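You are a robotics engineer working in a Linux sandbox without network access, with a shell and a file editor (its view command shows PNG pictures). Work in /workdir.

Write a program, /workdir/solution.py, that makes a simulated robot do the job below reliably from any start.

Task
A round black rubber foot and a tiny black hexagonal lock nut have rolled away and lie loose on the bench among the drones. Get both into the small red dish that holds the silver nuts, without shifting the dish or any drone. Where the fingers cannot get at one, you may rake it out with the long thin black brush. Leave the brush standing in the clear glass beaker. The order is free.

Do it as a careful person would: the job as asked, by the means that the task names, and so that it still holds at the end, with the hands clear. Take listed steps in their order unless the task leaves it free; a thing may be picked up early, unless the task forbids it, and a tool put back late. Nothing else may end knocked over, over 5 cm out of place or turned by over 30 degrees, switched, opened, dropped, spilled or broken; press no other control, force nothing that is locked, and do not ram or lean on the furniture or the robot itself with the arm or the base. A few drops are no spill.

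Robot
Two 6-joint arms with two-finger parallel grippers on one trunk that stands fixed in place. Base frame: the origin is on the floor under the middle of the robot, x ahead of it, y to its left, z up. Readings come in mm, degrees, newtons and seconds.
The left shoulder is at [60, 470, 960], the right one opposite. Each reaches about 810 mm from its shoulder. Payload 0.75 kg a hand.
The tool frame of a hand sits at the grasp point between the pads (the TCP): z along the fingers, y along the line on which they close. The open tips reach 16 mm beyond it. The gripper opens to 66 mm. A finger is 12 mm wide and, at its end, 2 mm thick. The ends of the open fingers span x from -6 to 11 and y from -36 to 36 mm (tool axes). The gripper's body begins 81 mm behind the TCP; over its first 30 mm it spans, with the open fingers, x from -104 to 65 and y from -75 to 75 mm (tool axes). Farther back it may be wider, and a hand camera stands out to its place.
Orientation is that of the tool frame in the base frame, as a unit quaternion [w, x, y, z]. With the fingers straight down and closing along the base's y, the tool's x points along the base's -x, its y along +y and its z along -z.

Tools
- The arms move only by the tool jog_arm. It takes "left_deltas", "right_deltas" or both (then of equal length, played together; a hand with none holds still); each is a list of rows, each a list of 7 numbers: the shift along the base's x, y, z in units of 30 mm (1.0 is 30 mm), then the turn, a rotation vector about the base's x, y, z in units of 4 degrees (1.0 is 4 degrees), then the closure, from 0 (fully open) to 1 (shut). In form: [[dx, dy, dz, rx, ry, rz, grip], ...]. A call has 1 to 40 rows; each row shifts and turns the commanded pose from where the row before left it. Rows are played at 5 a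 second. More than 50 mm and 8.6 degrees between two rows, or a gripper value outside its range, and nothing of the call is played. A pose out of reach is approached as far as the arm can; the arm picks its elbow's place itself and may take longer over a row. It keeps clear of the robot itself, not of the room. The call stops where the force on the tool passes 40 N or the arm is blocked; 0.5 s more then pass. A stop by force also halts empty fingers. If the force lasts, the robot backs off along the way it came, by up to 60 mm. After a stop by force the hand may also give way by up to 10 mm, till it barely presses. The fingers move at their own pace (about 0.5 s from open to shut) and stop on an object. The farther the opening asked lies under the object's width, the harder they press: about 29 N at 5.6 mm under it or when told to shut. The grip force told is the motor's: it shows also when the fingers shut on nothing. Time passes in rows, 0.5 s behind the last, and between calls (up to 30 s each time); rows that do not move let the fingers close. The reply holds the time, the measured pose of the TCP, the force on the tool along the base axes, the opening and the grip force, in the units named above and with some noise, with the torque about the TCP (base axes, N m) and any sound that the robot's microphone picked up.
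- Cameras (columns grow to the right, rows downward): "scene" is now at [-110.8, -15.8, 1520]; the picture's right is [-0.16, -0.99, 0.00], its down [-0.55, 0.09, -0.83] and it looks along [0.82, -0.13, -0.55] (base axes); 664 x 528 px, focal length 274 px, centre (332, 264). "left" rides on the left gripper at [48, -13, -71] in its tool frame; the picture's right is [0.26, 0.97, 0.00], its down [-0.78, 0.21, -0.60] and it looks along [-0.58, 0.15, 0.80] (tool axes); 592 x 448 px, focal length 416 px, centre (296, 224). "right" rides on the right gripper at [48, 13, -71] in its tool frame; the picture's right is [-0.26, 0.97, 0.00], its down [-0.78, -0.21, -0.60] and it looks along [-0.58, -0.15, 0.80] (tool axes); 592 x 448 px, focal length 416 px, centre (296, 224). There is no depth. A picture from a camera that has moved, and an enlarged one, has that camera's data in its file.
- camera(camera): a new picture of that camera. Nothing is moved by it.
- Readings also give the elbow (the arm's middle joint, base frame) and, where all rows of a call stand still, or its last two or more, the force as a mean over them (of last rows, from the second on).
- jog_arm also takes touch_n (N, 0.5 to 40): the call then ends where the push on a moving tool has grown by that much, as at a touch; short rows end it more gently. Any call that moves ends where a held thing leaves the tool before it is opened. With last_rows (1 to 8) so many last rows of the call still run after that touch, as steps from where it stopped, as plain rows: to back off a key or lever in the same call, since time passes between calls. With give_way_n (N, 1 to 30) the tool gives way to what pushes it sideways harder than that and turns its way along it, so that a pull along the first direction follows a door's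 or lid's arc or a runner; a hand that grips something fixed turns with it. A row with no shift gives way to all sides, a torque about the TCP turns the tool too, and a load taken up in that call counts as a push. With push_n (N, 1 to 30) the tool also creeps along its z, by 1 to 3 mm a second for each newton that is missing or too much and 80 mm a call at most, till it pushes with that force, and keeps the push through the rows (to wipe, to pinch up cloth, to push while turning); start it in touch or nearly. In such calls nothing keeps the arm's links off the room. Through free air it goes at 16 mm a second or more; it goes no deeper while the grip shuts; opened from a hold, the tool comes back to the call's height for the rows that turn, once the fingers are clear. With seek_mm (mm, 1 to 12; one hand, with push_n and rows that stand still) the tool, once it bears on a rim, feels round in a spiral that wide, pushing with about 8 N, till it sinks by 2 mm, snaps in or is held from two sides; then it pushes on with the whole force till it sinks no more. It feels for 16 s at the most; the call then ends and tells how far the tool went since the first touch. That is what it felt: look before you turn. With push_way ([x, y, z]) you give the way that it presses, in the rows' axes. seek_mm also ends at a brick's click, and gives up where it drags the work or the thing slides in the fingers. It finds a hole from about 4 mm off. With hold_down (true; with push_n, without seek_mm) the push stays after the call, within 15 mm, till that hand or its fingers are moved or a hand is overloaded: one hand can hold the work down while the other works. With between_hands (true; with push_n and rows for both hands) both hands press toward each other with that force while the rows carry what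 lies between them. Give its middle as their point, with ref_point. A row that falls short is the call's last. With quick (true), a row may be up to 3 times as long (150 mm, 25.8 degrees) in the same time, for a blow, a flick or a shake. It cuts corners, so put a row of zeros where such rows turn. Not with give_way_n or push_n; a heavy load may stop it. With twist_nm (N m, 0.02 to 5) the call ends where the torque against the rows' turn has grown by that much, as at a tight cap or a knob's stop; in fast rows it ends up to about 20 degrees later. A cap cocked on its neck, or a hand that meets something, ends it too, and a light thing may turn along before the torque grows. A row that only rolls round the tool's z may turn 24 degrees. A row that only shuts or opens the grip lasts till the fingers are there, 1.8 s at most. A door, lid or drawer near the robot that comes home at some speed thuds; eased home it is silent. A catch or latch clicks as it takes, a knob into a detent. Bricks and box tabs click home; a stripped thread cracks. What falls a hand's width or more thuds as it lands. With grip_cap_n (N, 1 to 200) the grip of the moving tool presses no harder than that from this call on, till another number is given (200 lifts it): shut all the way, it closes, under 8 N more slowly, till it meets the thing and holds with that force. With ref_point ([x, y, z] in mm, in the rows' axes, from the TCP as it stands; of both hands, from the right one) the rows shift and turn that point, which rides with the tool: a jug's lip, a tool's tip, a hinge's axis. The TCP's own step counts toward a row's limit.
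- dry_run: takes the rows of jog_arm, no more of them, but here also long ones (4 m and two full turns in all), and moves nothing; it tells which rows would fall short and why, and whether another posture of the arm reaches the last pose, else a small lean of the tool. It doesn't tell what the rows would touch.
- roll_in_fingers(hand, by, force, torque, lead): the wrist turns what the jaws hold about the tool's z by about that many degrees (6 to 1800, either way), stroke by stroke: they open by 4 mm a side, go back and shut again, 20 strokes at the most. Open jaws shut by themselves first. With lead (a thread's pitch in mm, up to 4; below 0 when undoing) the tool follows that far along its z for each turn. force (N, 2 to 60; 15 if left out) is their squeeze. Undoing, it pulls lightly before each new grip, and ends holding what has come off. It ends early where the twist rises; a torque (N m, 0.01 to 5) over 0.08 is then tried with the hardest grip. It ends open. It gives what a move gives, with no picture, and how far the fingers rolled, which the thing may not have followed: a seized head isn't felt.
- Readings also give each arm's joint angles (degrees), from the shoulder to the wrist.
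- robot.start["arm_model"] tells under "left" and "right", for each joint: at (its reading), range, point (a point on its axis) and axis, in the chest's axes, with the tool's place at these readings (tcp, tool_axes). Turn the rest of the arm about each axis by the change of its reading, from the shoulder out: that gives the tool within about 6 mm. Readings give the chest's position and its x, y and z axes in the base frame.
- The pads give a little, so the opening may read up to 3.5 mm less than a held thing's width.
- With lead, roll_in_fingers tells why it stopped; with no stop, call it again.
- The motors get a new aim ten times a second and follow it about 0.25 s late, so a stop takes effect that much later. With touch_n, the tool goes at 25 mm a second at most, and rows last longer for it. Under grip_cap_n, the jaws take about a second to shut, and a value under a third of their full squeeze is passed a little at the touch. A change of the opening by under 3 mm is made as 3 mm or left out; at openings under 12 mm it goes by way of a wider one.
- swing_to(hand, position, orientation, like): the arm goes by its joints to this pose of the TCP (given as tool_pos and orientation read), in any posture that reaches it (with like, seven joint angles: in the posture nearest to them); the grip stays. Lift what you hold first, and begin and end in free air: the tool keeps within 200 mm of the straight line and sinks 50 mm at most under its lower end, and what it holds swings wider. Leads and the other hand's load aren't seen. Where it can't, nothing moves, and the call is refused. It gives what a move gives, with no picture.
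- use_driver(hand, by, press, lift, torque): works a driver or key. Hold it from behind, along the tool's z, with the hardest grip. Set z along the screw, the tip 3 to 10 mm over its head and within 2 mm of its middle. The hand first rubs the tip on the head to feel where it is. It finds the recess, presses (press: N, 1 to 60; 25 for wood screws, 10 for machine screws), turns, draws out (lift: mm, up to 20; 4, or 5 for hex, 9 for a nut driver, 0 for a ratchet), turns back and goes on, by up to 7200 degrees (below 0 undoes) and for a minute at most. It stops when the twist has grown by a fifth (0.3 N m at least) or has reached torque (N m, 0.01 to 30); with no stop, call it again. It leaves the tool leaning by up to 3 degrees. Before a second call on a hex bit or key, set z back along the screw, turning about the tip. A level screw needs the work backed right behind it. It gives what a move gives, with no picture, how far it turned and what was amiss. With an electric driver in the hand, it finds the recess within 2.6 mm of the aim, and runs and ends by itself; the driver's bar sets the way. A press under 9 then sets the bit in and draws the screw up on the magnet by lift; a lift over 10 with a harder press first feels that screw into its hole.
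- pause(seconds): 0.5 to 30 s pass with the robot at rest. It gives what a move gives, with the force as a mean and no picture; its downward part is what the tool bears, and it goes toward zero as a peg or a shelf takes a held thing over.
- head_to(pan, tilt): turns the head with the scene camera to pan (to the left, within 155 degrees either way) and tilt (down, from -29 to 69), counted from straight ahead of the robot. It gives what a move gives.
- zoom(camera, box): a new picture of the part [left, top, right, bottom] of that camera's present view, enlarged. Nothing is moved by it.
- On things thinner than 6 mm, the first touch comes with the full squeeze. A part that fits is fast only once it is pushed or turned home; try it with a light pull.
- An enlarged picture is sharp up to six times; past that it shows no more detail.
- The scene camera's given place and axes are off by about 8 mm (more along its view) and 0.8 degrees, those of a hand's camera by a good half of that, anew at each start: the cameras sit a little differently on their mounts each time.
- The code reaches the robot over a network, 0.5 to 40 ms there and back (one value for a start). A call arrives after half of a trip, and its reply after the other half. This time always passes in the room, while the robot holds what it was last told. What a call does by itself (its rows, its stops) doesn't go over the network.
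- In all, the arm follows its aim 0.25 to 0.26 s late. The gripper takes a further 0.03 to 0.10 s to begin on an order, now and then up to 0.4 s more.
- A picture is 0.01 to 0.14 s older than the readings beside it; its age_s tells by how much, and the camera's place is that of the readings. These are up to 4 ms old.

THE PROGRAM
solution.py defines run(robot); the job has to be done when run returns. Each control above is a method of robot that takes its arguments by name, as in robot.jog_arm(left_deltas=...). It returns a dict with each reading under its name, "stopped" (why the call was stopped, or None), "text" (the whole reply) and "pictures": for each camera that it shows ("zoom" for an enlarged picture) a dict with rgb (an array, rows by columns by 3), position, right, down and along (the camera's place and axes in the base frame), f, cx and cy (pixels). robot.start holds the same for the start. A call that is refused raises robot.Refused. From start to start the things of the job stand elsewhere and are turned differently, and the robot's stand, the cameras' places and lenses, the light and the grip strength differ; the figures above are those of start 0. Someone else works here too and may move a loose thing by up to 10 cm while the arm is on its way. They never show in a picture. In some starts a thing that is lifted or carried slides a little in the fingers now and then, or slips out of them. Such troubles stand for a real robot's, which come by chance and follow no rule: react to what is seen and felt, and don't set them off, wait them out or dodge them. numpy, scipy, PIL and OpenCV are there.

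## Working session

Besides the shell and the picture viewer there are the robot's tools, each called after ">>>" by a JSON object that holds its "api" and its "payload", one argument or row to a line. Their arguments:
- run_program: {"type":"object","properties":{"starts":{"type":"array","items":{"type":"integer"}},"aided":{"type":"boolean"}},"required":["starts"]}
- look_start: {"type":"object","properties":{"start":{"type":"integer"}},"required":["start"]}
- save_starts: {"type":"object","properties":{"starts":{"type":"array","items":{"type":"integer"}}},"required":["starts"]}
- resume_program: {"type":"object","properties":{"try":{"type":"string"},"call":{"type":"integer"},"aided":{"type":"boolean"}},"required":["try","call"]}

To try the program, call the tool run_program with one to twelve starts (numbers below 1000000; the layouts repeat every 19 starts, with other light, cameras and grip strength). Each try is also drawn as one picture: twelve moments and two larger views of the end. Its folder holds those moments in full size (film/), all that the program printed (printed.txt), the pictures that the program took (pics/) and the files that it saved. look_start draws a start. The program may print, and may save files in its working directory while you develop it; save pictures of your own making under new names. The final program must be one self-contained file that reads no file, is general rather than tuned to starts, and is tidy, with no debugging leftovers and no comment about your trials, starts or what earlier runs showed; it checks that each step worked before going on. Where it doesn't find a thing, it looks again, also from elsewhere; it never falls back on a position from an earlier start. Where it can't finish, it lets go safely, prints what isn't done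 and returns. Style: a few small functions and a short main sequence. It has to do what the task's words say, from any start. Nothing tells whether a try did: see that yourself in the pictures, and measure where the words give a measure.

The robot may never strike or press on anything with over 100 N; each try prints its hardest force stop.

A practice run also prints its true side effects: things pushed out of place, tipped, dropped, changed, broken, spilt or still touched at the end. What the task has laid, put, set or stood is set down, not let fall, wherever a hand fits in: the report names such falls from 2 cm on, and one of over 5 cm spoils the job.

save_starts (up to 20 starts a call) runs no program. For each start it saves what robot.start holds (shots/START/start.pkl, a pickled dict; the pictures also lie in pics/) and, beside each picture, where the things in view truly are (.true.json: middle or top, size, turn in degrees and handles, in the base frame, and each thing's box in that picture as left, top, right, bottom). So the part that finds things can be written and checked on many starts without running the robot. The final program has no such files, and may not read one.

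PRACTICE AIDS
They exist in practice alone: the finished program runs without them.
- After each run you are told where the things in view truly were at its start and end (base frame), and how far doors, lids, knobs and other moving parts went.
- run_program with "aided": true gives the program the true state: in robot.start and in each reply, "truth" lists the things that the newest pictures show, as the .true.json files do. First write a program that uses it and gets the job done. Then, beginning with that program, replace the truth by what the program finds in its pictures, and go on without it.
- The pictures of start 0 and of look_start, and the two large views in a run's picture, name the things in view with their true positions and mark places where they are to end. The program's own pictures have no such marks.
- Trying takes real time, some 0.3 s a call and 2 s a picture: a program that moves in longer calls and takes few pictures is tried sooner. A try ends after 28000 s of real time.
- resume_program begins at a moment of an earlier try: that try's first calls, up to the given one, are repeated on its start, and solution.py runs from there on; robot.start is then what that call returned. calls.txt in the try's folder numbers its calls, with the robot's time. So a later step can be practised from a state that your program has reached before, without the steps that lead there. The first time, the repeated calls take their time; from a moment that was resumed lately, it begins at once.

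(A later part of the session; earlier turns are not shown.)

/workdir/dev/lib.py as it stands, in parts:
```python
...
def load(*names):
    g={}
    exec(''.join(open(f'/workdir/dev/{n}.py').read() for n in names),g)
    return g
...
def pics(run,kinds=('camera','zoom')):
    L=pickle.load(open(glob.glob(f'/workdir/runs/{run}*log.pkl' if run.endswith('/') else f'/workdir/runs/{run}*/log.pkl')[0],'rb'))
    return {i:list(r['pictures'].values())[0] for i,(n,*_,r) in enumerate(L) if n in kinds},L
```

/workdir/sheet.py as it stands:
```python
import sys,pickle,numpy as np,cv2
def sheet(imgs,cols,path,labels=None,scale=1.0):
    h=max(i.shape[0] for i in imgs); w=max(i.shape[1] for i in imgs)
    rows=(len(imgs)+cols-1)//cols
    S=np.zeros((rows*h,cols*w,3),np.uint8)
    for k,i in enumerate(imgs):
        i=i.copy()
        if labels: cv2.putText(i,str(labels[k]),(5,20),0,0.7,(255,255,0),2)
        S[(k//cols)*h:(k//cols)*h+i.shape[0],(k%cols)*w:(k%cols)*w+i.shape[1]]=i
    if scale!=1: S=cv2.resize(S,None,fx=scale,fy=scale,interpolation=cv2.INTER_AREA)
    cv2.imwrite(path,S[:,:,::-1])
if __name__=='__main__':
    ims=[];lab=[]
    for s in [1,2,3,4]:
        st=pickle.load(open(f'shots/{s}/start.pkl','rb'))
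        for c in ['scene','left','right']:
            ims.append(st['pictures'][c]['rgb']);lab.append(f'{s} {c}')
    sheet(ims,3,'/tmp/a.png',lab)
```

```bash
cd /workdir; cat dev/m_job.py
```

```text
# ---------------------------------------------------------------- planning


class Bench:
    """What the cameras have shown of the bench."""

    def __init__(self, robot):
        self.robot, self.misses = robot, []
        self.lifted, self.released, self.placed = set(), set(), set()
        robot.head_to(pan=0, tilt=47)
        self.survey()

    def survey(self):
        """Look anew with the head camera; both hands are parked."""
        self.whole, self.view = head_view(self.robot)
        self.beaker, self.dish, self.contents, self.sights = None, None, [], {thing: [] for thing in THINGS}
        self.add("scene", self.whole, self.view)
        if self.beaker is not None and brush_stands(self.view, self.beaker):
            self.placed.add(BRUSH)

    def add(self, camera, whole, view):
        """Take from this view what is not yet known; whole is the camera's picture that the view shows a part of."""
        if self.beaker is None:
            self.beaker = find_beaker(view, [500, 150], 230, 400)
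        for thing in THINGS:
            self.sights[thing] += [sight for sight in find(view, thing)
                                   if all(np.linalg.norm(sight.place - miss) > 8 for miss in self.misses)]
        if (dish := find_dish(view)) and dish.seen > 240:
            contents = dish_contents(close_up(self.robot, camera, whole, dish.middle, 150), dish)
            gone = {thing for thing in self.lifted if thing in self.released or not self.sights[thing]}
            self.placed |= gone & {thing for thing, _ in contents}
            if self.dish is None:
                self.dish, self.contents = dish._replace(middle=view.slid(dish.middle, BENCH)), contents

    def shows(self, thing):
        """Whether the thing is at its goal, or both it and its goal are in sight."""
        goal = self.beaker if thing is BRUSH else self.dish
        return thing in self.placed or bool(self.sights[thing]) and goal is not None

    def search(self, hands, thing):
        """Look from above with the hands' cameras till the thing and its goal are known."""
        for hand in hands:
            places = [np.array([x, y * np.sign(hand.shoulder[1]), BENCH]) for x, y in LOOKOUTS]
            for place in ([self.dish.middle] if self.dish else []) + places:
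                view = hand.look_down_at(place)
                self.add(hand.side, view, view)
                if self.shows(thing):
                    return hand.park()
            hand.park()
        self.misses = []
        raise Trouble(f"the {thing.name} or its goal is nowhere in sight")

    def obstacles(self, view, place):
        """Points on the beaker and on what else stands round this place."""
        points = [clutter(view, place)]
        if self.beaker is not None:
            top = 80 if BRUSH in self.placed else 1
            points += [circle(BEAKER_RADIUS + 3) + self.beaker + up * UP for up in range(-90, top, 6)]
        return KDTree(np.vstack(points))


def grasp_pose(thing, place, rot):
    """Where the TCP belongs so that the ends of the pads lie on the thing."""
    ahead = {NUT: tilt_of(rot) ** 2 / 125 + 0.5, FOOT: 0, BRUSH: NECK}[thing]       # tilted pads bear on their heels
    pos = place - rot @ [2.5, 0, 12 if thing is FOOT else 14] + ahead * turn("z", heading_of(rot))[:, 0]
    return np.r_[pos[:2], place[2] + thing.hover - (finger_points(thing.opening) @ rot[2]).min()]


def first_look(thing, place, rot):
    """A pose on the way in to a grasp, looking down steeply, where the fingers are still higher than the beaker."""
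    rot = rot @ turn("y", 15 if thing is BRUSH else 0)
    pos, way = grasp_pose(thing, place, rot), rot @ BACK
    return pos + way * max(130, (RIM + 45 - pos[2]) / way[2]), rot


def upright(rot, heading):
    """The turn of a hand that took the lying brush at rot, once the brush's end points down."""
    return turn("ZY", [heading + 180, 90]) @ turn("z", -heading_of(rot)) @ rot


def crowding(obstacles, pos, rot, opening):
    """A cost for the room that the hand lacks on its way in to this pose; the last millimetres count threefold."""
    points = hand_points(opening) @ rot.T + pos
    way = [points + back * rot @ BACK for back in (0, 15, 30, 45, 70, 100)]
    room = min(obstacles.query(way, distance_upper_bound=20)[0].min(), 20)
    return 20 - room + 2 * max(0, 6 - room)


def cheapest(plans, complaint):
    """Of plans that each begin with their cost, the best one."""
    if not plans:
        raise Missing(complaint)
    return min(plans, key=lambda plan: plan[0])[1:]


def plan_lump(hands, bench, thing, sight):
    """The hand and turn that take the nut or the foot steeply and with room, and from which the dish is reached."""
    place, obstacles, plans = sight.place, bench.obstacles(sight.view, sight.place), []
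    for hand, tilt in product(hands, range(0, 46, 5)):
        outward = bearing(bench.dish.middle - hand.shoulder)
        poses = [(bench.dish.middle + 30 * UP, tool_rot(outward, tilt + more)) for more in range(0, thing.roll + 1, 5)]
        strains = [hand.strain(*pose) for pose in poses if hand.margin(*pose) > 5]
        for swing in range(-90, 91, 10) if strains else []:
            rot = tool_rot(bearing(place - hand.shoulder) + swing, tilt)
            pos = grasp_pose(thing, place, rot)
            if min(hand.margin(pos, rot), hand.margin(*first_look(thing, place, rot))) > 4:
                cost = crowding(obstacles, pos, rot, thing.opening) + abs(swing) / 20 + tilt / 3
                plans.append((cost + hand.strain(pos, rot) + min(strains) / 2, hand, rot))
    return cheapest(plans, f"no hand reaches both the {thing.name} and the dish")


def free_spots(bench, thing):
    """The roomiest spots in the dish's frame, and the room there; the nut leaves the best one to the foot."""
    spots = grid([0, 0], 26, 20, 0).reshape(-1, 3)
    room = (DISH_CORE + 8.5 - abs(spots))[:, :2].min(axis=1)
    for other, spot in bench.contents:
        room = np.minimum(room, np.linalg.norm(spots - spot, axis=1) - other.width / 2)
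    if thing is NUT and FOOT not in bench.placed:
        room = np.minimum(room, np.linalg.norm(spots - spots[room.argmax()], axis=1) - FOOT.width / 2 - 1)
    best = np.argsort(-room)[:1 if thing is FOOT else 150]
    return spots[best], room[best] - thing.width / 2


def plan_spot(hand, bench, shift):
    """The spot in the dish's frame and the turn of the hand that keep clear of what lies in and around the dish."""
    (thing, _, picked, base), dish, plans = hand.load, bench.dish, []
    spots, room = free_spots(bench, thing)
    inside = KDTree(np.vstack([dish_wall()] + [circle(other.width / 2 - 1, 18) + spot + up * UP for other, spot
                                               in bench.contents for up in range(4, other.height + 3, 3)]))
    around = bench.obstacles(bench.view, dish.middle)
    for more, swing in product(range(0, thing.roll + 21, 5), range(-60, 61, 5)):
        rot = tool_rot(bearing(dish.middle - hand.shoulder) + swing, tilt_of(picked) + more)
        fingers = (finger_points(hand.opening + 6) - base) @ rot.T @ dish.rot
        clear = inside.query(spots[:, None] + 2 * UP + fingers, distance_upper_bound=9)[0].min(axis=1)
        score = np.minimum(clear, 8) + np.minimum(room, 6)
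        pos = dish.middle + dish.rot @ spots[score.argmax()] - rot @ base
        if hand.margin(pos + shift + 30 * UP, rot) > 3:
            cost = crowding(around, pos, rot, hand.opening) / 2 + abs(swing) / 30 + more * thing.width / 60
            plans.append((cost + hand.strain(pos + shift, rot) - score.max(), spots[score.argmax()], rot))
    return cheapest(plans, "the dish is out of reach")


def plan_brush(hands, bench, sight):
    """The hand and turn that take the brush next to its head, and the heading at which it goes into the beaker."""
    place, obstacles, plans = sight.place, bench.obstacles(sight.view, sight.place), []
    for hand, tilt, lean in product(hands, (20, 25, 30, 35), (0, -8, 8, -16, 16)):
        rot = turn("ZXY", [sight.heading, lean, 180 - tilt])
        pos = grasp_pose(BRUSH, place, rot)
        poses = first_look(BRUSH, place, rot), (pos, rot), (pos + BRUSH.lift * UP, rot)
        if min(hand.margin(*pose) for pose in poses) < 3:
            continue
        cost = crowding(obstacles, pos, rot, BRUSH.opening) + hand.strain(pos, rot)
        cost += abs(tilt - 30) / 5 + abs(lean) / 3
        for swing in range(-80, 81, 10):
            inward = bearing(bench.beaker - hand.shoulder) + swing
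            low, high = ((bench.beaker + up * UP, upright(rot, inward)) for up in (10, 130))
            if min(hand.margin(*low), hand.margin(*high)) > 5:
                hides = max(0, 50 - abs(inward - bearing(bench.beaker - bench.view.eye)))
                plans.append((cost + hand.strain(*high) + abs(swing) / 20 + hides / 5, hand, rot, inward))
    return cheapest(plans, "no hand reaches both the brush and the beaker")


# ---------------------------------------------------------------- the steps


def sight_near(view, thing, place, within):
    """The likeliest sight of the thing near this place in a picture of the hand's camera, or None."""
    return next((sight for sight in find(view, thing, slack=45) if np.linalg.norm(sight.place - place) < within), None)


def track(view, thing, place, rot):
    """The thing's place from close by, and the hand's turn, which is set along the brush."""
    sight = sight_near(view, thing, place, 30)
    if thing is not BRUSH:                                  # its edges also show where it merges with a shadow
        start = view.slid(sight.place, place[2]) if sight else place
        place, score = match_lump(view, thing, start, 4 + 0.6 * thing.width, penalty=0)
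        if score > 0.45:
            return place, rot
    elif sight:
        return sight.place, turn("z", sight.heading - heading_of(rot)) @ rot
    raise Trouble(f"the {thing.name} is no longer before the fingers")


def close_in(hand, thing, place, rot):
    """Come down round the thing by sight till the fingers feel the bench. Gives its place and the hand's turn."""
    pos, steep = first_look(thing, place, rot)
    hand.travel(np.r_[pos[:2], max(pos[2], RIM + 100)], steep)
    hand.line(pos, steep, 25)
    sight = sight_near(hand.look_past_fingers(), thing, place, 45)
    if sight is None:
        raise Missing(f"the {thing.name} is not where it was seen")
    place, rot = track(sight.view, thing, sight.place, rot)
    hand.grip = 1 - thing.opening / FULL_OPEN
    hand.line(grasp_pose(thing, place, rot) + 45 * rot @ BACK, rot)
    view = hand.look_past_fingers()
    place, rot = track(view, thing, place, rot)
    hand.lower_to(grasp_pose(thing, place, rot) + (8 - thing.hover) * UP, rot)
    hand.touch_down()
    if abs(hand.tip_height() - BENCH) > 16:
        raise Trouble("the fingers met something other than the bench")
    return view.slid(place, hand.tip_height()), rot


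def centre(hand, thing, place, rot):
    """Set the open fingers evenly round the thing, just off the bench. Gives its place."""
    for moves in range(TRIES + 1):
        if thing is not BRUSH:
            place, _ = track(hand.look(), thing, place, rot)
        pos = grasp_pose(thing, place, rot)
        if moves == TRIES or moves and np.linalg.norm(pos - hand.pos) < 1 + thing.width / 10:
            return place
        hand.line(hand.pos + 8 * UP, rot, 4, free=False)
        hand.lower_to(pos, rot)


def pick(hand, thing, place, rot):
    """Grip the thing and lift it. Gives how far from the given place the arm found it."""
    found, rot = close_in(hand, thing, place, rot)
    found = centre(hand, thing, found, rot)
    hand.grasp(thing)
    hand.load = Load(thing, hand.pos, hand.rot, (found - hand.pos) @ hand.rot * [1, 0, 1])
    hand.line(hand.pos + thing.lift * UP, rot)
    hand.check_hold()
    return found - place


def sight_dish(hand, pos, rot, middle, yaw, within):
    """The dish's middle as the hand's camera shows it from pos or, failing that, from beside pos."""
    for aside in 0, 25, -25:
        hand.line(pos + aside * rot[:, 1], rot, 20)
        hand.check_hold()
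        dish = fit_dish(hand.look(), middle, yaw)
        if dish.seen > 100 and np.linalg.norm(dish.middle - middle) < within:
            held = hand.pos + hand.rot @ hand.load.base
            return held + (dish.middle - held) @ dish.rot @ turn("z", -yaw)     # a turned dish means a turned hand
    raise Trouble("the dish is not where it was seen")


def put_in_dish(hand, bench, shift):
    """Carry the held thing to a free spot, aim by the dish's outline and set it down."""
    spot, rot = plan_spot(hand, bench, shift)
    middle, yaw = bench.dish.middle + shift, bearing(bench.dish.rot[:, 0])
    rise = max(5, SPARE.height + 3 - hand.load.thing.hover)     # a fingertip on a silver nut would drag the dish
    offset = turn("z", yaw) @ spot + rise * UP - rot @ hand.load.base
    for height, within in (75, 55), (42, 15):
        back = 30 * rot[:, 0] + (height - 30 * rot[2, 0]) / rot[2, 2] * rot[:, 2]
        middle = sight_dish(hand, middle + offset + back, rot, middle, yaw, within)
    hand.line(middle + offset + 36 * UP, rot, 12)
    hand.check_hold()
    hand.lower_to(middle + offset, rot)
    hand.let_go(5 + hand.load.thing.width / 8)
    hand.line(hand.pos + 40 * UP, rot, 8)


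def aim_brush(hand, bench, tip, rot, shift):
    """Steer the brush's end (tip, in the tool frame) by the head camera. Gives the rim's middle as the arm reckons."""
    beaker, offset = bench.beaker, 25 * UP + clear_sight(bench.view, bench.beaker + 25 * UP)
    hand.travel(beaker + offset + shift + 10 * UP - rot @ tip, rot)
    for _ in range(TRIES + 1):
        hand.line(beaker + offset + shift - rot @ tip, rot)
        hand.check_hold()
        end, view = hand.pos + hand.rot @ tip, close_up(hand.robot, "scene", bench.whole, beaker, 190)
        beaker, seen = find_beaker(view, beaker, 120, 120), brush_end(view, bench.view, end - shift)
        if beaker is None or seen is None:
            break
        shift = end - seen
        if np.linalg.norm((beaker + offset - seen)[:2]) < 8:
            return beaker + shift
    raise Trouble("the brush cannot be aimed at the beaker")


def put_in_beaker(hand, bench, inward, shift):
    """Turn the brush upright, lower it to the beaker's floor and lean it toward the rim before letting go."""
    _, _, picked, base = hand.load
    tip = base + (HANDLE * turn("z", heading_of(picked))[:, 0] + 6 * UP) @ picked * [1, 0, 1]
    rot = upright(picked, inward)
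    mouth = aim_brush(hand, bench, tip, rot, shift)
    for up in 25, BENCH + 17 - RIM:
        hand.line(mouth + up * UP - rot @ tip, rot, 10)
    hand.touch_down()
    rot = turn("ZYZ", [inward, 12, -inward]) @ rot
    hand.line(hand.pos + hand.rot @ tip - rot @ tip, rot, 4, free=False)
    hand.let_go(16)
    hand.line(hand.pos - 60 * rot[:, 2], rot, 10)


def bring(hands, bench, thing):
    """One go at bringing the thing to its goal."""
    if not bench.shows(thing):
        bench.search(hands if thing is BRUSH else hands[::-1], thing)
    if thing in bench.placed:
        return
    sight = bench.sights[thing][0]
    try:
        if thing is BRUSH:
            hand, rot, inward = plan_brush(hands, bench, sight)
            put_in_beaker(hand, bench, inward, pick(hand, thing, sight.place, rot))
        else:
            hand, rot = plan_lump(hands, bench, thing, sight)
            shift = pick(hand, thing, sight.place, rot)
            bench.lifted.add(thing)
            put_in_dish(hand, bench, shift)
            bench.released.add(thing)
    except Missing:
        bench.misses.append(sight.place)
        raise


def run(robot):
    hands = [Hand(robot, side) for side in ("left", "right")]
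    for hand in hands:
        hand.park()
    bench = Bench(robot)
    for _, thing, _ in product(range(ROUNDS), THINGS, range(TRIES)):
        if thing in bench.placed:
            continue
        try:
            bring(hands, bench, thing)
        except (Trouble, robot.Refused) as trouble:
            print("Trouble:", trouble)
        if not all([hand.withdraw() for hand in hands]):
            break
        bench.survey()
    undone = [thing.name for thing in THINGS if thing not in bench.placed]
    print("Not done: " + ", ".join(undone) if undone else "All done.")
```

```bash
cd /workdir; cat dev/show.py; cat dev/lib.py; ls runs/033_start40/ runs/033_start40/pics | head -60; cat dev/spy.py
```

```text
import sys;sys.path.insert(0,'/workdir/dev')
from lib import *
globals().update(load('m_head','m_see'))
P,L=pics(sys.argv[1]);ks=[int(k) for k in sys.argv[3:]];mode=sys.argv[2]
ims=[P[k]['rgb'] for k in ks] if 'r' in mode else []
if 'm' in mode: ims+=[masks(View(P[k])) for k in ks]
sheet(ims,min(len(ks),4 if len(ks)!=6 else 3),'/tmp/a.png',ks*2,0.8)
import pickle,glob,json,sys
sys.path.insert(0,'/workdir')
from sheet import sheet
def load(*names):
    g={}
    exec(''.join(open(f'/workdir/dev/{n}.py').read() for n in names),g)
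    return g
def masks(v):
    import numpy as np
    im=v.rgb.clip(0,255).astype('uint8').copy()
    im[v.black]=(0,0,255);im[v.red]=(255,0,0);im[~v.black&~v.red&~v.bare]=(0,255,0)
    return im
def pics(run,kinds=('camera','zoom')):
    L=pickle.load(open(glob.glob(f'/workdir/runs/{run}*log.pkl' if run.endswith('/') else f'/workdir/runs/{run}*/log.pkl')[0],'rb'))
    return {i:list(r['pictures'].values())[0] for i,(n,*_,r) in enumerate(L) if n in kinds},L
runs/033_start40/:
calls.txt
dev.txt
film
film.png
log.pkl
pics
printed.txt
solution.py

runs/033_start40/pics:
000_left.json
000_left.png
000_right.json
000_right.png
000_scene.json
000_scene.png
007_scene.json
007_scene.png
008_zoom.json
008_zoom.png
009_zoom.json
009_zoom.png
010_zoom.json
010_zoom.png
011_zoom.json
011_zoom.png
015_right.json
015_right.png
017_right.json
017_right.png
030_right.json
030_right.png
036_right.json
036_right.png
044_right.json
044_right.png
046_right.json
046_right.png
060_scene.json
060_scene.png
061_zoom.json
061_zoom.png
062_zoom.json
062_zoom.png
063_zoom.json
063_zoom.png
064_zoom.json
064_zoom.png
068_right.json
068_right.png
070_right.json
070_right.png
075_scene.json
075_scene.png
076_zoom.json
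076_zoom.png
077_zoom.json
077_zoom.png
078_zoom.json

# ---------------- development only ----------------
import pickle as _pickle, time as _time, traceback as _tb
class Spy:
    def __init__(s, robot):
        s._r = robot; s.start = robot.start; s.Refused = robot.Refused; s.log = [('start', {}, robot.start)]; s.truth = {}; s._t(robot.start); s.last=robot.start
    def _t(s, r):
        for t in r.get('truth') or []:
            s.truth[t['name']] = t
    def __getattr__(s, name):
        f = getattr(s._r, name)
        def call(**kw):
            r = f(**kw); s._t(r); s.log.append((name, kw, r))
            if 'clock' in r: s.last=r
            return r
        return call
    def dump(s): _pickle.dump(s.log, open('log.pkl', 'wb'))
def dbg(*a): print('[%d %.0f]'%(len(_spy.log)-1,_spy.last['clock']),*[str(x).replace('array','').replace('np.float64','') for x in a])
def _truth(name, found):
    t=_spy.truth.get({'brush':'flux brush'}.get(name,name))
    return t and ('true',t['centre'],t['tilt'],(found-t['centre']))
def _in_dish(name):
    t,d=_spy.truth.get(name),_spy.truth.get('nut dish')
    if t and d:
        p=(np.array(t['centre'])-d['centre'])@turn('z',d['yaw']); return 'err',min((p*s-_S['spot'] for s in (1,-1)),key=lambda e:np.linalg.norm(e[:2]))[:2],'z',t['foot_top_z'][0],'tilt',t['tilt'],'dish',d['centre'][:2]
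def _end():
    t,b=_spy.truth.get('flux brush'),_spy.truth.get('lab beaker')
    return t and b and ('brush-beaker',np.array(t['centre'])-b['centre'],t['foot_top_z'],'tilt',t['tilt'],'beaker',b['centre'],b['tilt'])
_S={}
def _after(owner,name):
    def deco(note):
        f=owner[name] if isinstance(owner,dict) else getattr(owner,name)
        def g(*a,**k):
            r=f(*a,**k)
            try: note(r,*a,**k)
            except Exception: print('spy',_tb.format_exc())
            return r
        if isinstance(owner,dict): owner[name]=g
        else: setattr(owner,name,g)
    return deco
_G=globals()
def _hr(hand,rot,place): return hand.side,'tilt',round(tilt_of(rot)),'swing',round((heading_of(rot)-bearing(place-hand.shoulder)+180)%360-180),'elbow',round(hand.ik(place+10*UP,rot)[2])
@_after(Bench,'add')
def _(r,b,cam,*a): dbg('bench',cam,'beaker',b.beaker,'dish',b.dish and (b.dish.middle[:2],round(b.dish.seen)),'sights',[[s.place[:2].round().tolist() for s in v] for v in b.sights.values()],'placed',[t.name[0] for t in b.placed])
@_after(_G,'dish_contents')
def _(r,*a): dbg('contents',*[t.name[0]+'(%d,%d)'%tuple(s[:2]) for t,s in r])
@_after(_G,'cheapest')
def _(r,plans,c): _S['cost']=round(min(p[0] for p in plans),1)
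@_after(_G,'plan_lump')
def _(r,hands,b,t,s): dbg('plan',t.name,_S['cost'],*_hr(*r,s.place))
@_after(_G,'plan_brush')
def _(r,hands,b,s): dbg('plan brush',_S['cost'],*_hr(*r[:2],s.place),'inward',round(r[2]))
@_after(_G,'plan_spot')
def _(r,h,b,s): _S['spot']=r[0];dbg('spot',r[0],_S['cost'],*_hr(h,r[1],b.dish.middle))
@_after(_G,'match_lump')
def _(r,*a,**k): _S['score']=round(100*r[1])
@_after(_G,'track')
def _(r,v,t,p,rot): dbg('track',r[0]-p,_S['score'] if t is not BRUSH else round(heading_of(r[1])-heading_of(rot),1))
@_after(_G,'sight_near')
def _(r,v,t,p,w):
    if w>40: dbg('locate',t.name,r and r.place-p,r and _truth(t.name,r.place))
@_after(Hand,'look')
def _(r,h):
    if h.load is None: dbg('mount',h.mounts.reshape(-1,3)[h.evidence.argmax()])
@_after(Arm,'touch_down')
def _(r,h): dbg('touch',round(h.tip_height(),1),_spy.last[h.side+'_wrist_force'],_end() if h.load and h.load.thing is BRUSH else '')
@_after(_G,'centre')
def _(r,h,t,p,rot): dbg('centred',round(r[2],1),(grasp_pose(t,r,rot)-h.pos)@turn('z',heading_of(rot)))
@_after(_G,'pick')
def _(r,h,t,*a): dbg('lifted',t.name,h.opening,'base',h.load.base,'shift',r)
@_after(_G,'fit_dish')
def _(r,v,m,yaw):
    if _S.get('held'): dbg('dish',r.middle-m,'twist',Rotation.from_matrix(r.rot@turn('z',-yaw)).as_rotvec(degrees=True),'seen',round(r.seen),_truth('nut dish',r.middle))
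_sd=sight_dish
def sight_dish(*a):
    _S['held']=1
    try: return _sd(*a)
    finally: _S['held']=0
_lg=Hand.let_go
def _let_go(h,w):
    t=h.load and h.load.thing
    if t: dbg('letting go',t.name,h.opening,_end() if t is BRUSH else 'spot' in _S and _in_dish(t.name));_S['thing']=t
    _lg(h,w)
Hand.let_go=_let_go
@_after(_G,'put_in_dish')
def _(r,*a): dbg('left',_S['thing'].name,_in_dish(_S['thing'].name))
@_after(_G,'brush_end')
def _(r,v,b,e): dbg('end',r,'expected',e,_end())
@_after(_G,'put_in_beaker')
def _(r,*a): dbg('released',_end())
_run = run
def run(robot):
    np.set_printoptions(suppress=True, precision=1, linewidth=200)
    global _spy
    _spy = spy = Spy(robot)
    import sys
    out=sys.stdout; sys.stdout=open('dev.txt','w')
    try: _run(spy)
    except Exception: print(_tb.format_exc())
    finally:
        spy.dump(); sys.stdout.close(); sys.stdout=out
```

```bash
cd /workdir; grep -E "Trouble|plan|locate|lifted|left |done" runs/033_start51/dev.txt | cut -c1-180; for s in 50 52 55 56 42 53 54 57; do echo == $s; grep -E "Trouble" runs/033_start$s/dev.txt | cut -c1-150; done
```

```text
[10 8] plan lock nut 16.6 right tilt 0 swing 90 elbow 107
[13 15] locate lock nut [ 7.6 11.2  0. ] ('true', [360.0, -213.0, 904.0], 0, ([ 0.1, -5. , -4. ]))
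[39 46] lifted lock nut 8.5 base [ 4.  -0.  15.9] shift [ 8.2 11.2 -0. ]
[49 63] left lock nut ('err', ([-2. , -5.9]), 'z', 902.0, 'tilt', 0, 'dish', [460.0, 38.0])
[57 70] plan rubber foot 9.6 right tilt 25 swing 0 elbow 115
[60 76] locate rubber foot [ 1.7 -0.6  0. ] ('true', [326.0, -104.0, 911.0], 0, ([ -5.9, -15.8, -11. ]))
[81 103] lifted rubber foot 21.1 base [ 7.6  0.  22.3] shift [ 9.3  7.8 -1.8]
[92 116] left rubber foot ('err', ([ 3., -0.]), 'z', 902.0, 'tilt', 0, 'dish', [460.0, 38.0])
[100 123] plan brush 1.0 left tilt 30 swing -44 elbow 121 inward -30
[103 130] locate brush [1.4 5.2 0. ] ('true', [347.0, 152.0, 906.0], 90, ([-16.6,  40.8,  -6. ]))
[120 152] lifted brush 5.7 base [22.9 -0.   6.8] shift [11.3  8.   5.6]
[148 189] bench left beaker [503. 393. 995.] dish (([450.7,  24.5]), 329) sights [[], [], []] placed ['l', 'r']
[151 192] bench left beaker [503. 393. 995.] dish (([450.7,  24.5]), 329) sights [[], [[599.0, -306.0]], []] placed ['l', 'r']
[153 196] bench left beaker [503. 393. 995.] dish (([450.7,  24.5]), 329) sights [[], [[599.0, -306.0]], []] placed ['l', 'r']
[155 199] bench left beaker [503. 393. 995.] dish (([450.7,  24.5]), 329) sights [[], [[599.0, -306.0]], []] placed ['l', 'r']
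[158 202] bench left beaker [503. 393. 995.] dish (([450.7,  24.5]), 329) sights [[], [[599.0, -306.0]], []] placed ['l', 'r']
[160 205] bench left beaker [503. 393. 995.] dish (([450.7,  24.5]), 329) sights [[], [[599.0, -306.0]], []] placed ['l', 'r']
[162 208] bench left beaker [503. 393. 995.] dish (([450.7,  24.5]), 329) sights [[], [[599.0, -306.0]], []] placed ['l', 'r']
Trouble: the brush or its goal is nowhere in sight
[191 243] bench left beaker [503. 394. 995.] dish (([450.7,  24.6]), 329) sights [[], [], []] placed ['l', 'r']
[194 246] bench left beaker [503. 394. 995.] dish (([450.7,  24.6]), 329) sights [[], [[598.0, -305.0]], []] placed ['l', 'r']
[196 249] bench left beaker [503. 394. 995.] dish (([450.7,  24.6]), 329) sights [[], [[598.0, -305.0]], []] placed ['l', 'r']
[198 252] bench left beaker [503. 394. 995.] dish (([450.7,  24.6]), 329) sights [[], [[598.0, -305.0]], []] placed ['l', 'r']
[201 255] bench left beaker [503. 394. 995.] dish (([450.7,  24.6]), 329) sights [[], [[598.0, -305.0]], []] placed ['l', 'r']
[203 258] bench left beaker [503. 394. 995.] dish (([450.7,  24.6]), 329) sights [[], [[598.0, -305.0]], []] placed ['l', 'r']
[205 261] bench left beaker [503. 394. 995.] dish (([450.7,  24.6]), 329) sights [[], [[598.0, -305.0]], []] placed ['l', 'r']
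Trouble: the brush or its goal is nowhere in sight
[233 295] bench left beaker [503. 393. 995.] dish (([450.7,  24.5]), 329) sights [[[535.0, 402.0]], [], []] placed ['l', 'r']
[235 298] bench left beaker [503. 393. 995.] dish (([450.7,  24.5]), 329) sights [[[535.0, 402.0]], [[599.0, -305.0]], []] placed ['l', 'r']
[237 301] bench left beaker [503. 393. 995.] dish (([450.7,  24.5]), 329) sights [[[535.0, 402.0]], [[599.0, -305.0]], []] placed ['l', 'r']
[239 304] bench left beaker [503. 393. 995.] dish (([450.7,  24.5]), 329) sights [[[535.0, 402.0]], [[599.0, -305.0]], []] placed ['l', 'r']
[242 307] bench left beaker [503. 393. 995.] dish (([450.7,  24.5]), 329) sights [[[535.0, 402.0]], [[599.0, -305.0]], []] placed ['l', 'r']
[244 310] bench left beaker [503. 393. 995.] dish (([450.7,  24.5]), 329) sights [[[535.0, 402.0]], [[599.0, -305.0]], []] placed ['l', 'r']
[246 313] bench left beaker [503. 393. 995.] dish (([450.7,  24.5]), 329) sights [[[535.0, 402.0]], [[599.0, -305.0]], []] placed ['l', 'r']
Trouble: the brush or its goal is nowhere in sight
[275 347] bench left beaker [503. 393. 995.] dish (([450.7,  24.5]), 329) sights [[], [], []] placed ['l', 'r']
[277 350] bench left beaker [503. 393. 995.] dish (([450.7,  24.5]), 329) sights [[], [[599.0, -305.0]], []] placed ['l', 'r']
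[279 353] bench left beaker [503. 393. 995.] dish (([450.7,  24.5]), 329) sights [[], [[599.0, -305.0]], []] placed ['l', 'r']
[281 356] bench left beaker [503. 393. 995.] dish (([450.7,  24.5]), 329) sights [[], [[599.0, -305.0]], []] placed ['l', 'r']
[284 359] bench left beaker [503. 393. 995.] dish (([450.7,  24.5]), 329) sights [[], [[599.0, -305.0]], []] placed ['l', 'r']
[286 362] bench left beaker [503. 393. 995.] dish (([450.7,  24.5]), 329) sights [[], [[599.0, -305.0]], []] placed ['l', 'r']
[288 365] bench left beaker [503. 393. 995.] dish (([450.7,  24.5]), 329) sights [[], [[599.0, -305.0]], []] placed ['l', 'r']
Trouble: the brush or its goal is nowhere in sight
[317 399] bench left beaker [503. 394. 995.] dish (([450.7,  24.6]), 329) sights [[], [], []] placed ['l', 'r']
[320 402] bench left beaker [503. 394. 995.] dish (([450.7,  24.6]), 329) sights [[], [[599.0, -306.0]], []] placed ['l', 'r']
[322 406] bench left beaker [503. 394. 995.] dish (([450.7,  24.6]), 329) sights [[], [[599.0, -306.0]], []] placed ['l', 'r']
[324 408] bench left beaker [503. 394. 995.] dish (([450.7,  24.6]), 329) sights [[], [[599.0, -306.0]], []] placed ['l', 'r']
[327 412] bench left beaker [503. 394. 995.] dish (([450.7,  24.6]), 329) sights [[], [[599.0, -306.0]], []] placed ['l', 'r']
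[329 415] bench left beaker [503. 394. 995.] dish (([450.7,  24.6]), 329) sights [[], [[599.0, -306.0]], []] placed ['l', 'r']
[331 417] bench left beaker [503. 394. 995.] dish (([450.7,  24.6]), 329) sights [[], [[599.0, -306.0]], []] placed ['l', 'r']
Trouble: the brush or its goal is nowhere in sight
Not done: brush
== 50
Trouble: the lock nut is no longer before the fingers
== 52
Trouble: the lock nut is no longer before the fingers
== 55
Trouble: the lock nut is no longer before the fingers
== 56
Trouble: the lock nut is no longer before the fingers
== 42
== 53
== 54
Trouble: the brush is no longer before the fingers
== 57
```

```bash
cd /workdir; python3 - <<'E'
import sys;sys.path.insert(0,'dev')
from lib import *
P,L=pics('033_start40/');print(list(P)[:50])
P,L=pics('033_start51/');print(list(P)[:60])
E
python3 dev/show.py 033_start40/ rm 59 65 72 77; cp /tmp/a.png /tmp/b.png; sed -n 28,60p runs/033_start51/dev.txt | cut -c1-220
```

```text
[6, 7, 8, 9, 10, 13, 15, 26, 31, 37, 39, 50, 51, 52, 53, 54, 57, 59, 63, 64, 65, 66, 67, 69, 70, 72, 77, 81, 82, 83, 84, 85, 87, 88, 90, 92, 93, 95, 97, 98, 100, 101, 103, 107, 108, 113, 117, 118, 119, 120]
[6, 7, 8, 9, 10, 13, 15, 26, 31, 36, 41, 43, 53, 54, 55, 56, 57, 60, 62, 73, 78, 83, 85, 96, 97, 98, 99, 100, 103, 105, 123, 141, 142, 143, 144, 145, 147, 148, 150, 151, 153, 155, 157, 158, 160, 162, 166, 167, 169, 170, 172, 174, 176, 177, 179, 181, 184, 185, 186, 187]
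[60 76] track [0. 0. 0.] 98
[62 79] mount [ 49.1  12.4 -77.4]
[62 79] track [3.4 3.7 0. ] 97
[72 91] touch 898.2 [1.3, -1.3, 8.9] 
[73 91] mount [ 49.1  12.4 -77.4]
[73 91] track [3.  3.5 0. ] 94
[78 96] mount [ 49.1  12.4 -77.4]
[78 96] track [-0.2 -0.3  0. ] 95
[78 96] centred 898.2 [-1.1  0.7  0.5]
[81 103] lifted rubber foot 21.1 base [ 7.6  0.  22.3] shift [ 9.3  7.8 -1.8]
[81 103] spot [11.  1.  0.] -3.2 right tilt 30 swing 20 elbow 60
[83 106] dish [-1.2 -2.8 -2.6] twist [-0.8  1.2 -1.5] seen 197 ('true', [460.0, 38.0, 911.0], 0, ([ -1.3,  -8.4, -15.4]))
[85 107] dish [ 1.7 -2.3 -2. ] twist [-1.8  1.8 -1.7] seen 209 ('true', [460.0, 38.0, 911.0], 0, ([  0.1,  -8.7, -15.8]))
[90 113] letting go rubber foot 21.1 ('err', ([2.9, 0.7]), 'z', 903.0, 'tilt', 5, 'dish', [460.0, 38.0])
[92 116] left rubber foot ('err', ([ 3., -0.]), 'z', 902.0, 'tilt', 0, 'dish', [460.0, 38.0])
[100 123] contents r(9,-1) l(23,7) s(0,18) s(21,-16) s(-25,-14) s(-22,12) s(26,16)
[100 123] bench scene beaker [503. 394. 995.] dish (([450.8,  24.6]), 329) sights [[], [], [[329.0, 188.0]]] placed ['l', 'r']
[100 123] plan brush 1.0 left tilt 30 swing -44 elbow 121 inward -30
[103 130] mount [ 52.8 -14.4 -68.4]
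[103 130] locate brush [1.4 5.2 0. ] ('true', [347.0, 152.0, 906.0], 90, ([-16.6,  40.8,  -6. ]))
[103 130] track [0. 0. 0.] 0.3
[105 132] mount [ 52.8 -14.4 -68.4]
[105 132] track [11.7 -4.   0. ] 1.5
[113 142] touch 905.6 [1.3, 2.8, 8.3] 
[118 147] centred 905.6 [-0.2  0.2  0. ]
[120 152] lifted brush 5.7 base [22.9 -0.   6.8] shift [11.3  8.   5.6]
[123 160] end [ 505.5  398.  1024.5] expected [ 503.2  394.1 1018.1] ('brush-beaker', ([ -5., -13., 162.]), [1026.0, 1191.0], 'tilt', 88, 'beaker', [512.0, 404.0, 947.0], 0)
[134 172] touch 1006.7 [-1.0, -1.0, 2.7] ('brush-beaker', ([-11., -21.,  39.]), [903.0, 1068.0], 'tilt', 88, 'beaker', [512.0, 404.0, 947.0], 0)
[135 174] letting go brush 5.7 ('brush-beaker', ([  8., -28.,  38.]), [903.0, 1067.0], 'tilt', 87, 'beaker', [512.0, 404.0, 947.0], 0)
[137 177] released ('brush-beaker', ([  8., -28.,  37.]), [903.0, 1066.0], 'tilt', 87, 'beaker', [512.0, 404.0, 947.0], 0)
[145 185] contents r(11,-1) s(-24,-14) s(0,18) s(21,-16) s(-22,12) s(26,16)
[145 185] bench scene beaker [503. 393. 995.] dish (([450.7,  24.5]), 329) sights [[], [], []] placed ['l', 'r']
[147 189] mount [ 52.8 -14.4 -68.4]
```

View /tmp/b.png

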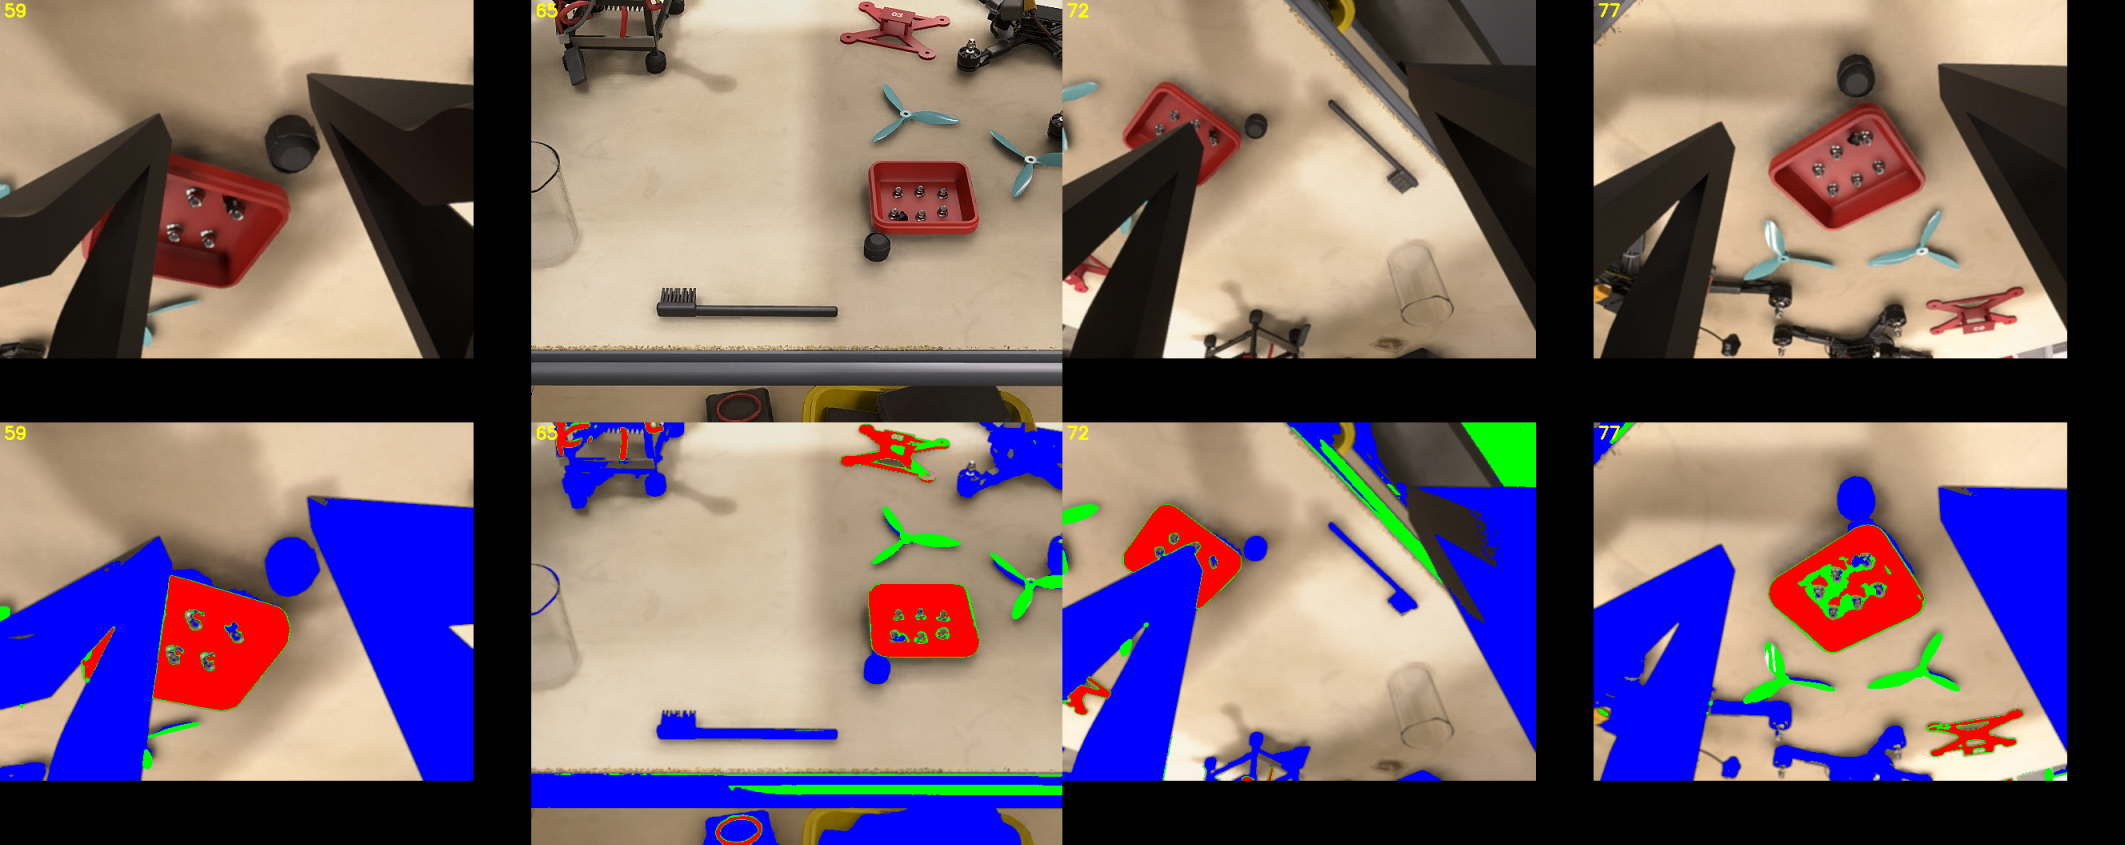

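```bash
cd /workdir; cat > dev/t32.py <<'E'
import sys;sys.path.insert(0,'/workdir/dev')
from lib import *
import numpy as np,os
for d in sorted(glob.glob('/workdir/runs/0[23]*')):
    if not os.path.exists(d+'/log.pkl'): continue
    L=pickle.load(open(d+'/log.pkl','rb'));last={};T={}
    for i,(n,*_,r) in enumerate(L):
        for t in r.get('truth') or []:
            T[t['name']]=t
            c=np.array(t['centre'])
            if t['name'] in last and t['name'] in('lock nut','rubber foot','flux brush','nut dish','lab beaker'):
                p=last[t['name']]
                if np.linalg.norm(c-p)>25 and abs(c[2]-p[2])<1.5 and (c[2]<912 or t['name']=='lab beaker'):
                    others=sorted((np.linalg.norm(np.maximum(abs((c-o['centre'])[:2]@np.array([[np.cos(a),-np.sin(a)],[np.sin(a),np.cos(a)]]))-np.array(o['size'][:2])/2,0)).round(),o['name']) for o in T.values() if o['name']!=t['name'] and o['centre'][2]>895 and 'size' in o for a in [np.radians(o['yaw'])])
                    print(d[14:],i,t['name'],p[:2],c[:2],round(np.linalg.norm(c-p)),[(float(a),b) for a,b in others[:2]])
            last[t['name']]=c
E
python3 dev/t32.py; python3 dev/show.py 033_start51/ rm 142 153 155 157; cp /tmp/a.png /tmp/b.png
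```

```text
020_start8 14 lock nut [ 410. -263.] [ 392. -211.] 55 [(18.0, 'long-range drone'), (73.0, 'rubber foot')]
020_start8 21 lock nut [ 392. -211.] [ 379. -170.] 43 [(48.0, 'long-range drone'), (71.0, 'rubber foot')]
020_start9 14 lock nut [ 410. -263.] [ 382. -198.] 71 [(27.0, 'rubber foot'), (30.0, 'long-range drone')]
021_start6 14 lock nut [ 360. -263.] [ 337. -210.] 58 [(23.0, 'long-range drone'), (129.0, 'propeller')]
023_start21 56 rubber foot [ 389. -117.] [ 334. -115.] 55 [(85.0, 'flux brush'), (100.0, 'nut dish')]
023_start23 14 lock nut [ 360. -313.] [ 361. -249.] 64 [(8.0, 'long-range drone'), (39.0, 'rubber foot')]
023_start24 14 lock nut [ 410. -213.] [ 376. -169.] 56 [(34.0, 'long-range drone'), (101.0, 'rubber foot')]
024_start22 31 lock nut [ 360. -213.] [ 384. -226.] 27 [(0.0, 'long-range drone'), (97.0, 'propeller')]
024_start24 97 flux brush [397. 152.] [444. 154.] 47 [(84.0, 'nut dish'), (115.0, 'rubber foot')]
024_start27 93 flux brush [397. 102.] [419.  43.] 63 [(56.0, 'nut dish'), (57.0, 'lab beaker')]
024_start27 95 flux brush [419.  43.] [429.  17.] 28 [(37.0, 'nut dish'), (76.0, 'lock nut')]
024_start28 14 lock nut [ 410. -263.] [ 375. -204.] 69 [(36.0, 'long-range drone'), (36.0, 'rubber foot')]
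024_start29 14 lock nut [ 410. -263.] [ 415. -217.] 46 [(0.0, 'long-range drone'), (101.0, 'propeller')]
026_start24 14 lock nut [ 410. -213.] [ 379. -254.] 51 [(25.0, 'long-range drone'), (116.0, 'screw-on propeller')]
027_start12 14 lock nut [ 360. -313.] [ 334. -275.] 46 [(25.0, 'long-range drone'), (51.0, 'rubber foot')]
027_start12 16 lock nut [ 332. -272.] [ 318. -250.] 26 [(32.0, 'rubber foot'), (43.0, 'long-range drone')]
027_start12 151 lock nut [ 421. -161.] [ 385. -178.] 40 [(42.0, 'rubber foot'), (80.0, 'long-range drone')]
027_start12 493 lock nut [ 425. -157.] [ 464. -146.] 41 [(80.0, 'propeller'), (88.0, 'nut dish')]
027_start17 360 lock nut [ 415. -106.] [ 365. -127.] 54 [(68.0, 'rubber foot'), (80.0, 'long-range drone')]
027_start22 16 lock nut [ 360. -213.] [ 330. -263.] 58 [(23.0, 'long-range drone'), (100.0, 'propeller nut')]
027_start27 170 lock nut [ 439. -100.] [494. -97.] 55 [(40.0, 'nut dish'), (49.0, 'rubber foot')]
027_start27 471 lock nut [ 439. -101.] [478. -97.] 39 [(44.0, 'rubber foot'), (46.0, 'nut dish')]
027_start30 14 lock nut [ 460. -313.] [ 430. -233.] 85 [(38.0, 'long-range drone'), (44.0, 'rubber foot')]
027_start30 146 lock nut [ 460. -146.] [ 431. -135.] 31 [(87.0, 'nut dish'), (90.0, 'rubber foot')]
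028_start12 88 lock nut [ 426. -163.] [ 437. -125.] 40 [(61.0, 'nut dish'), (85.0, 'propeller')]
028_start17 49 lock nut [ 402. -115.] [376. -63.] 58 [(39.0, 'rubber foot'), (59.0, 'nut dish')]
028_start17 51 lock nut [376. -63.] [365. -40.] 25 [(25.0, 'rubber foot'), (41.0, 'nut dish')]
028_start30 14 lock nut [ 460. -313.] [ 421. -267.] 60 [(38.0, 'long-range drone'), (66.0, 'rubber foot')]
028_start31 338 lock nut [ 421. -159.] [ 386. -147.] 37 [(66.0, 'rubber foot'), (80.0, 'nut dish')]
029_start12 50 lock nut [ 428. -161.] [ 388. -208.] 62 [(36.0, 'rubber foot'), (50.0, 'long-range drone')]
029_start30 14 lock nut [ 460. -313.] [ 427. -274.] 51 [(31.0, 'long-range drone'), (65.0, 'rubber foot')]
029_start31 50 lock nut [ 423. -157.] [ 372. -151.] 51 [(55.0, 'rubber foot'), (88.0, 'nut dish')]
030_start17 52 lock nut [ 372. -174.] [ 437. -202.] 71 [(10.0, 'long-range drone'), (34.0, 'propeller')]
030_start22 14 lock nut [ 360. -213.] [ 336. -168.] 51 [(24.0, 'long-range drone'), (129.0, 'propeller')]
030_start27 112 flux brush [397. 102.] [382.  52.] 52 [(73.0, 'lab beaker'), (90.0, 'nut dish')]
030_start33 99 flux brush [347.  52.] [337.  -6.] 59 [(60.0, 'nut dish'), (101.0, 'rubber foot')]
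031_start39 16 lock nut [ 407. -306.] [ 377. -239.] 73 [(38.0, 'long-range drone'), (66.0, 'propeller nut')]
032_start40 57 rubber foot [ 389. -117.] [ 345. -157.] 59 [(89.0, 'nut dish'), (101.0, 'long-range drone')]
032_start42 65 rubber foot [ 360. -198.] [ 346. -233.] 38 [(28.0, 'long-range drone'), (75.0, 'lock nut')]
032_start42 67 rubber foot [ 344. -236.] [ 331. -269.] 35 [(29.0, 'long-range drone'), (46.0, 'lock nut')]
032_start44 14 lock nut [ 360. -263.] [ 333. -217.] 53 [(27.0, 'long-range drone'), (133.0, 'propeller')]
032_start46 14 lock nut [ 410. -263.] [ 402. -220.] 44 [(7.0, 'long-range drone'), (71.0, 'rubber foot')]
032_start46 21 lock nut [ 402. -220.] [ 396. -189.] 32 [(22.0, 'long-range drone'), (50.0, 'propeller nut')]
032_start47 14 lock nut [ 410. -263.] [ 387. -306.] 49 [(16.0, 'long-range drone'), (114.0, 'screw-on propeller')]
032_start47 22 lock nut [ 387. -306.] [ 370. -337.] 35 [(30.0, 'long-range drone'), (125.0, 'propeller nut')]
033_start40 58 rubber foot [ 389. -117.] [412. -70.] 52 [(22.0, 'nut dish'), (46.0, 'lock nut')]
033_start50 16 lock nut [ 360. -313.] [ 321. -348.] 52 [(33.0, 'long-range drone'), (122.0, 'screw-on propeller')]
033_start52 16 lock nut [ 360. -313.] [ 340. -259.] 58 [(19.0, 'long-range drone'), (47.0, 'propeller nut')]
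033_start54 101 flux brush [347. 152.] [332. 242.] 91 [(88.0, 'lab beaker'), (234.0, 'nut dish')]
033_start55 14 lock nut [ 360. -263.] [ 343. -220.] 46 [(17.0, 'long-range drone'), (122.0, 'propeller')]
033_start55 16 lock nut [ 343. -220.] [ 334. -196.] 26 [(29.0, 'long-range drone'), (57.0, 'propeller nut')]
033_start56 16 lock nut [ 310. -163.] [303. -68.] 95 [(39.0, 'long-range drone'), (61.0, 'propeller nut')]
```

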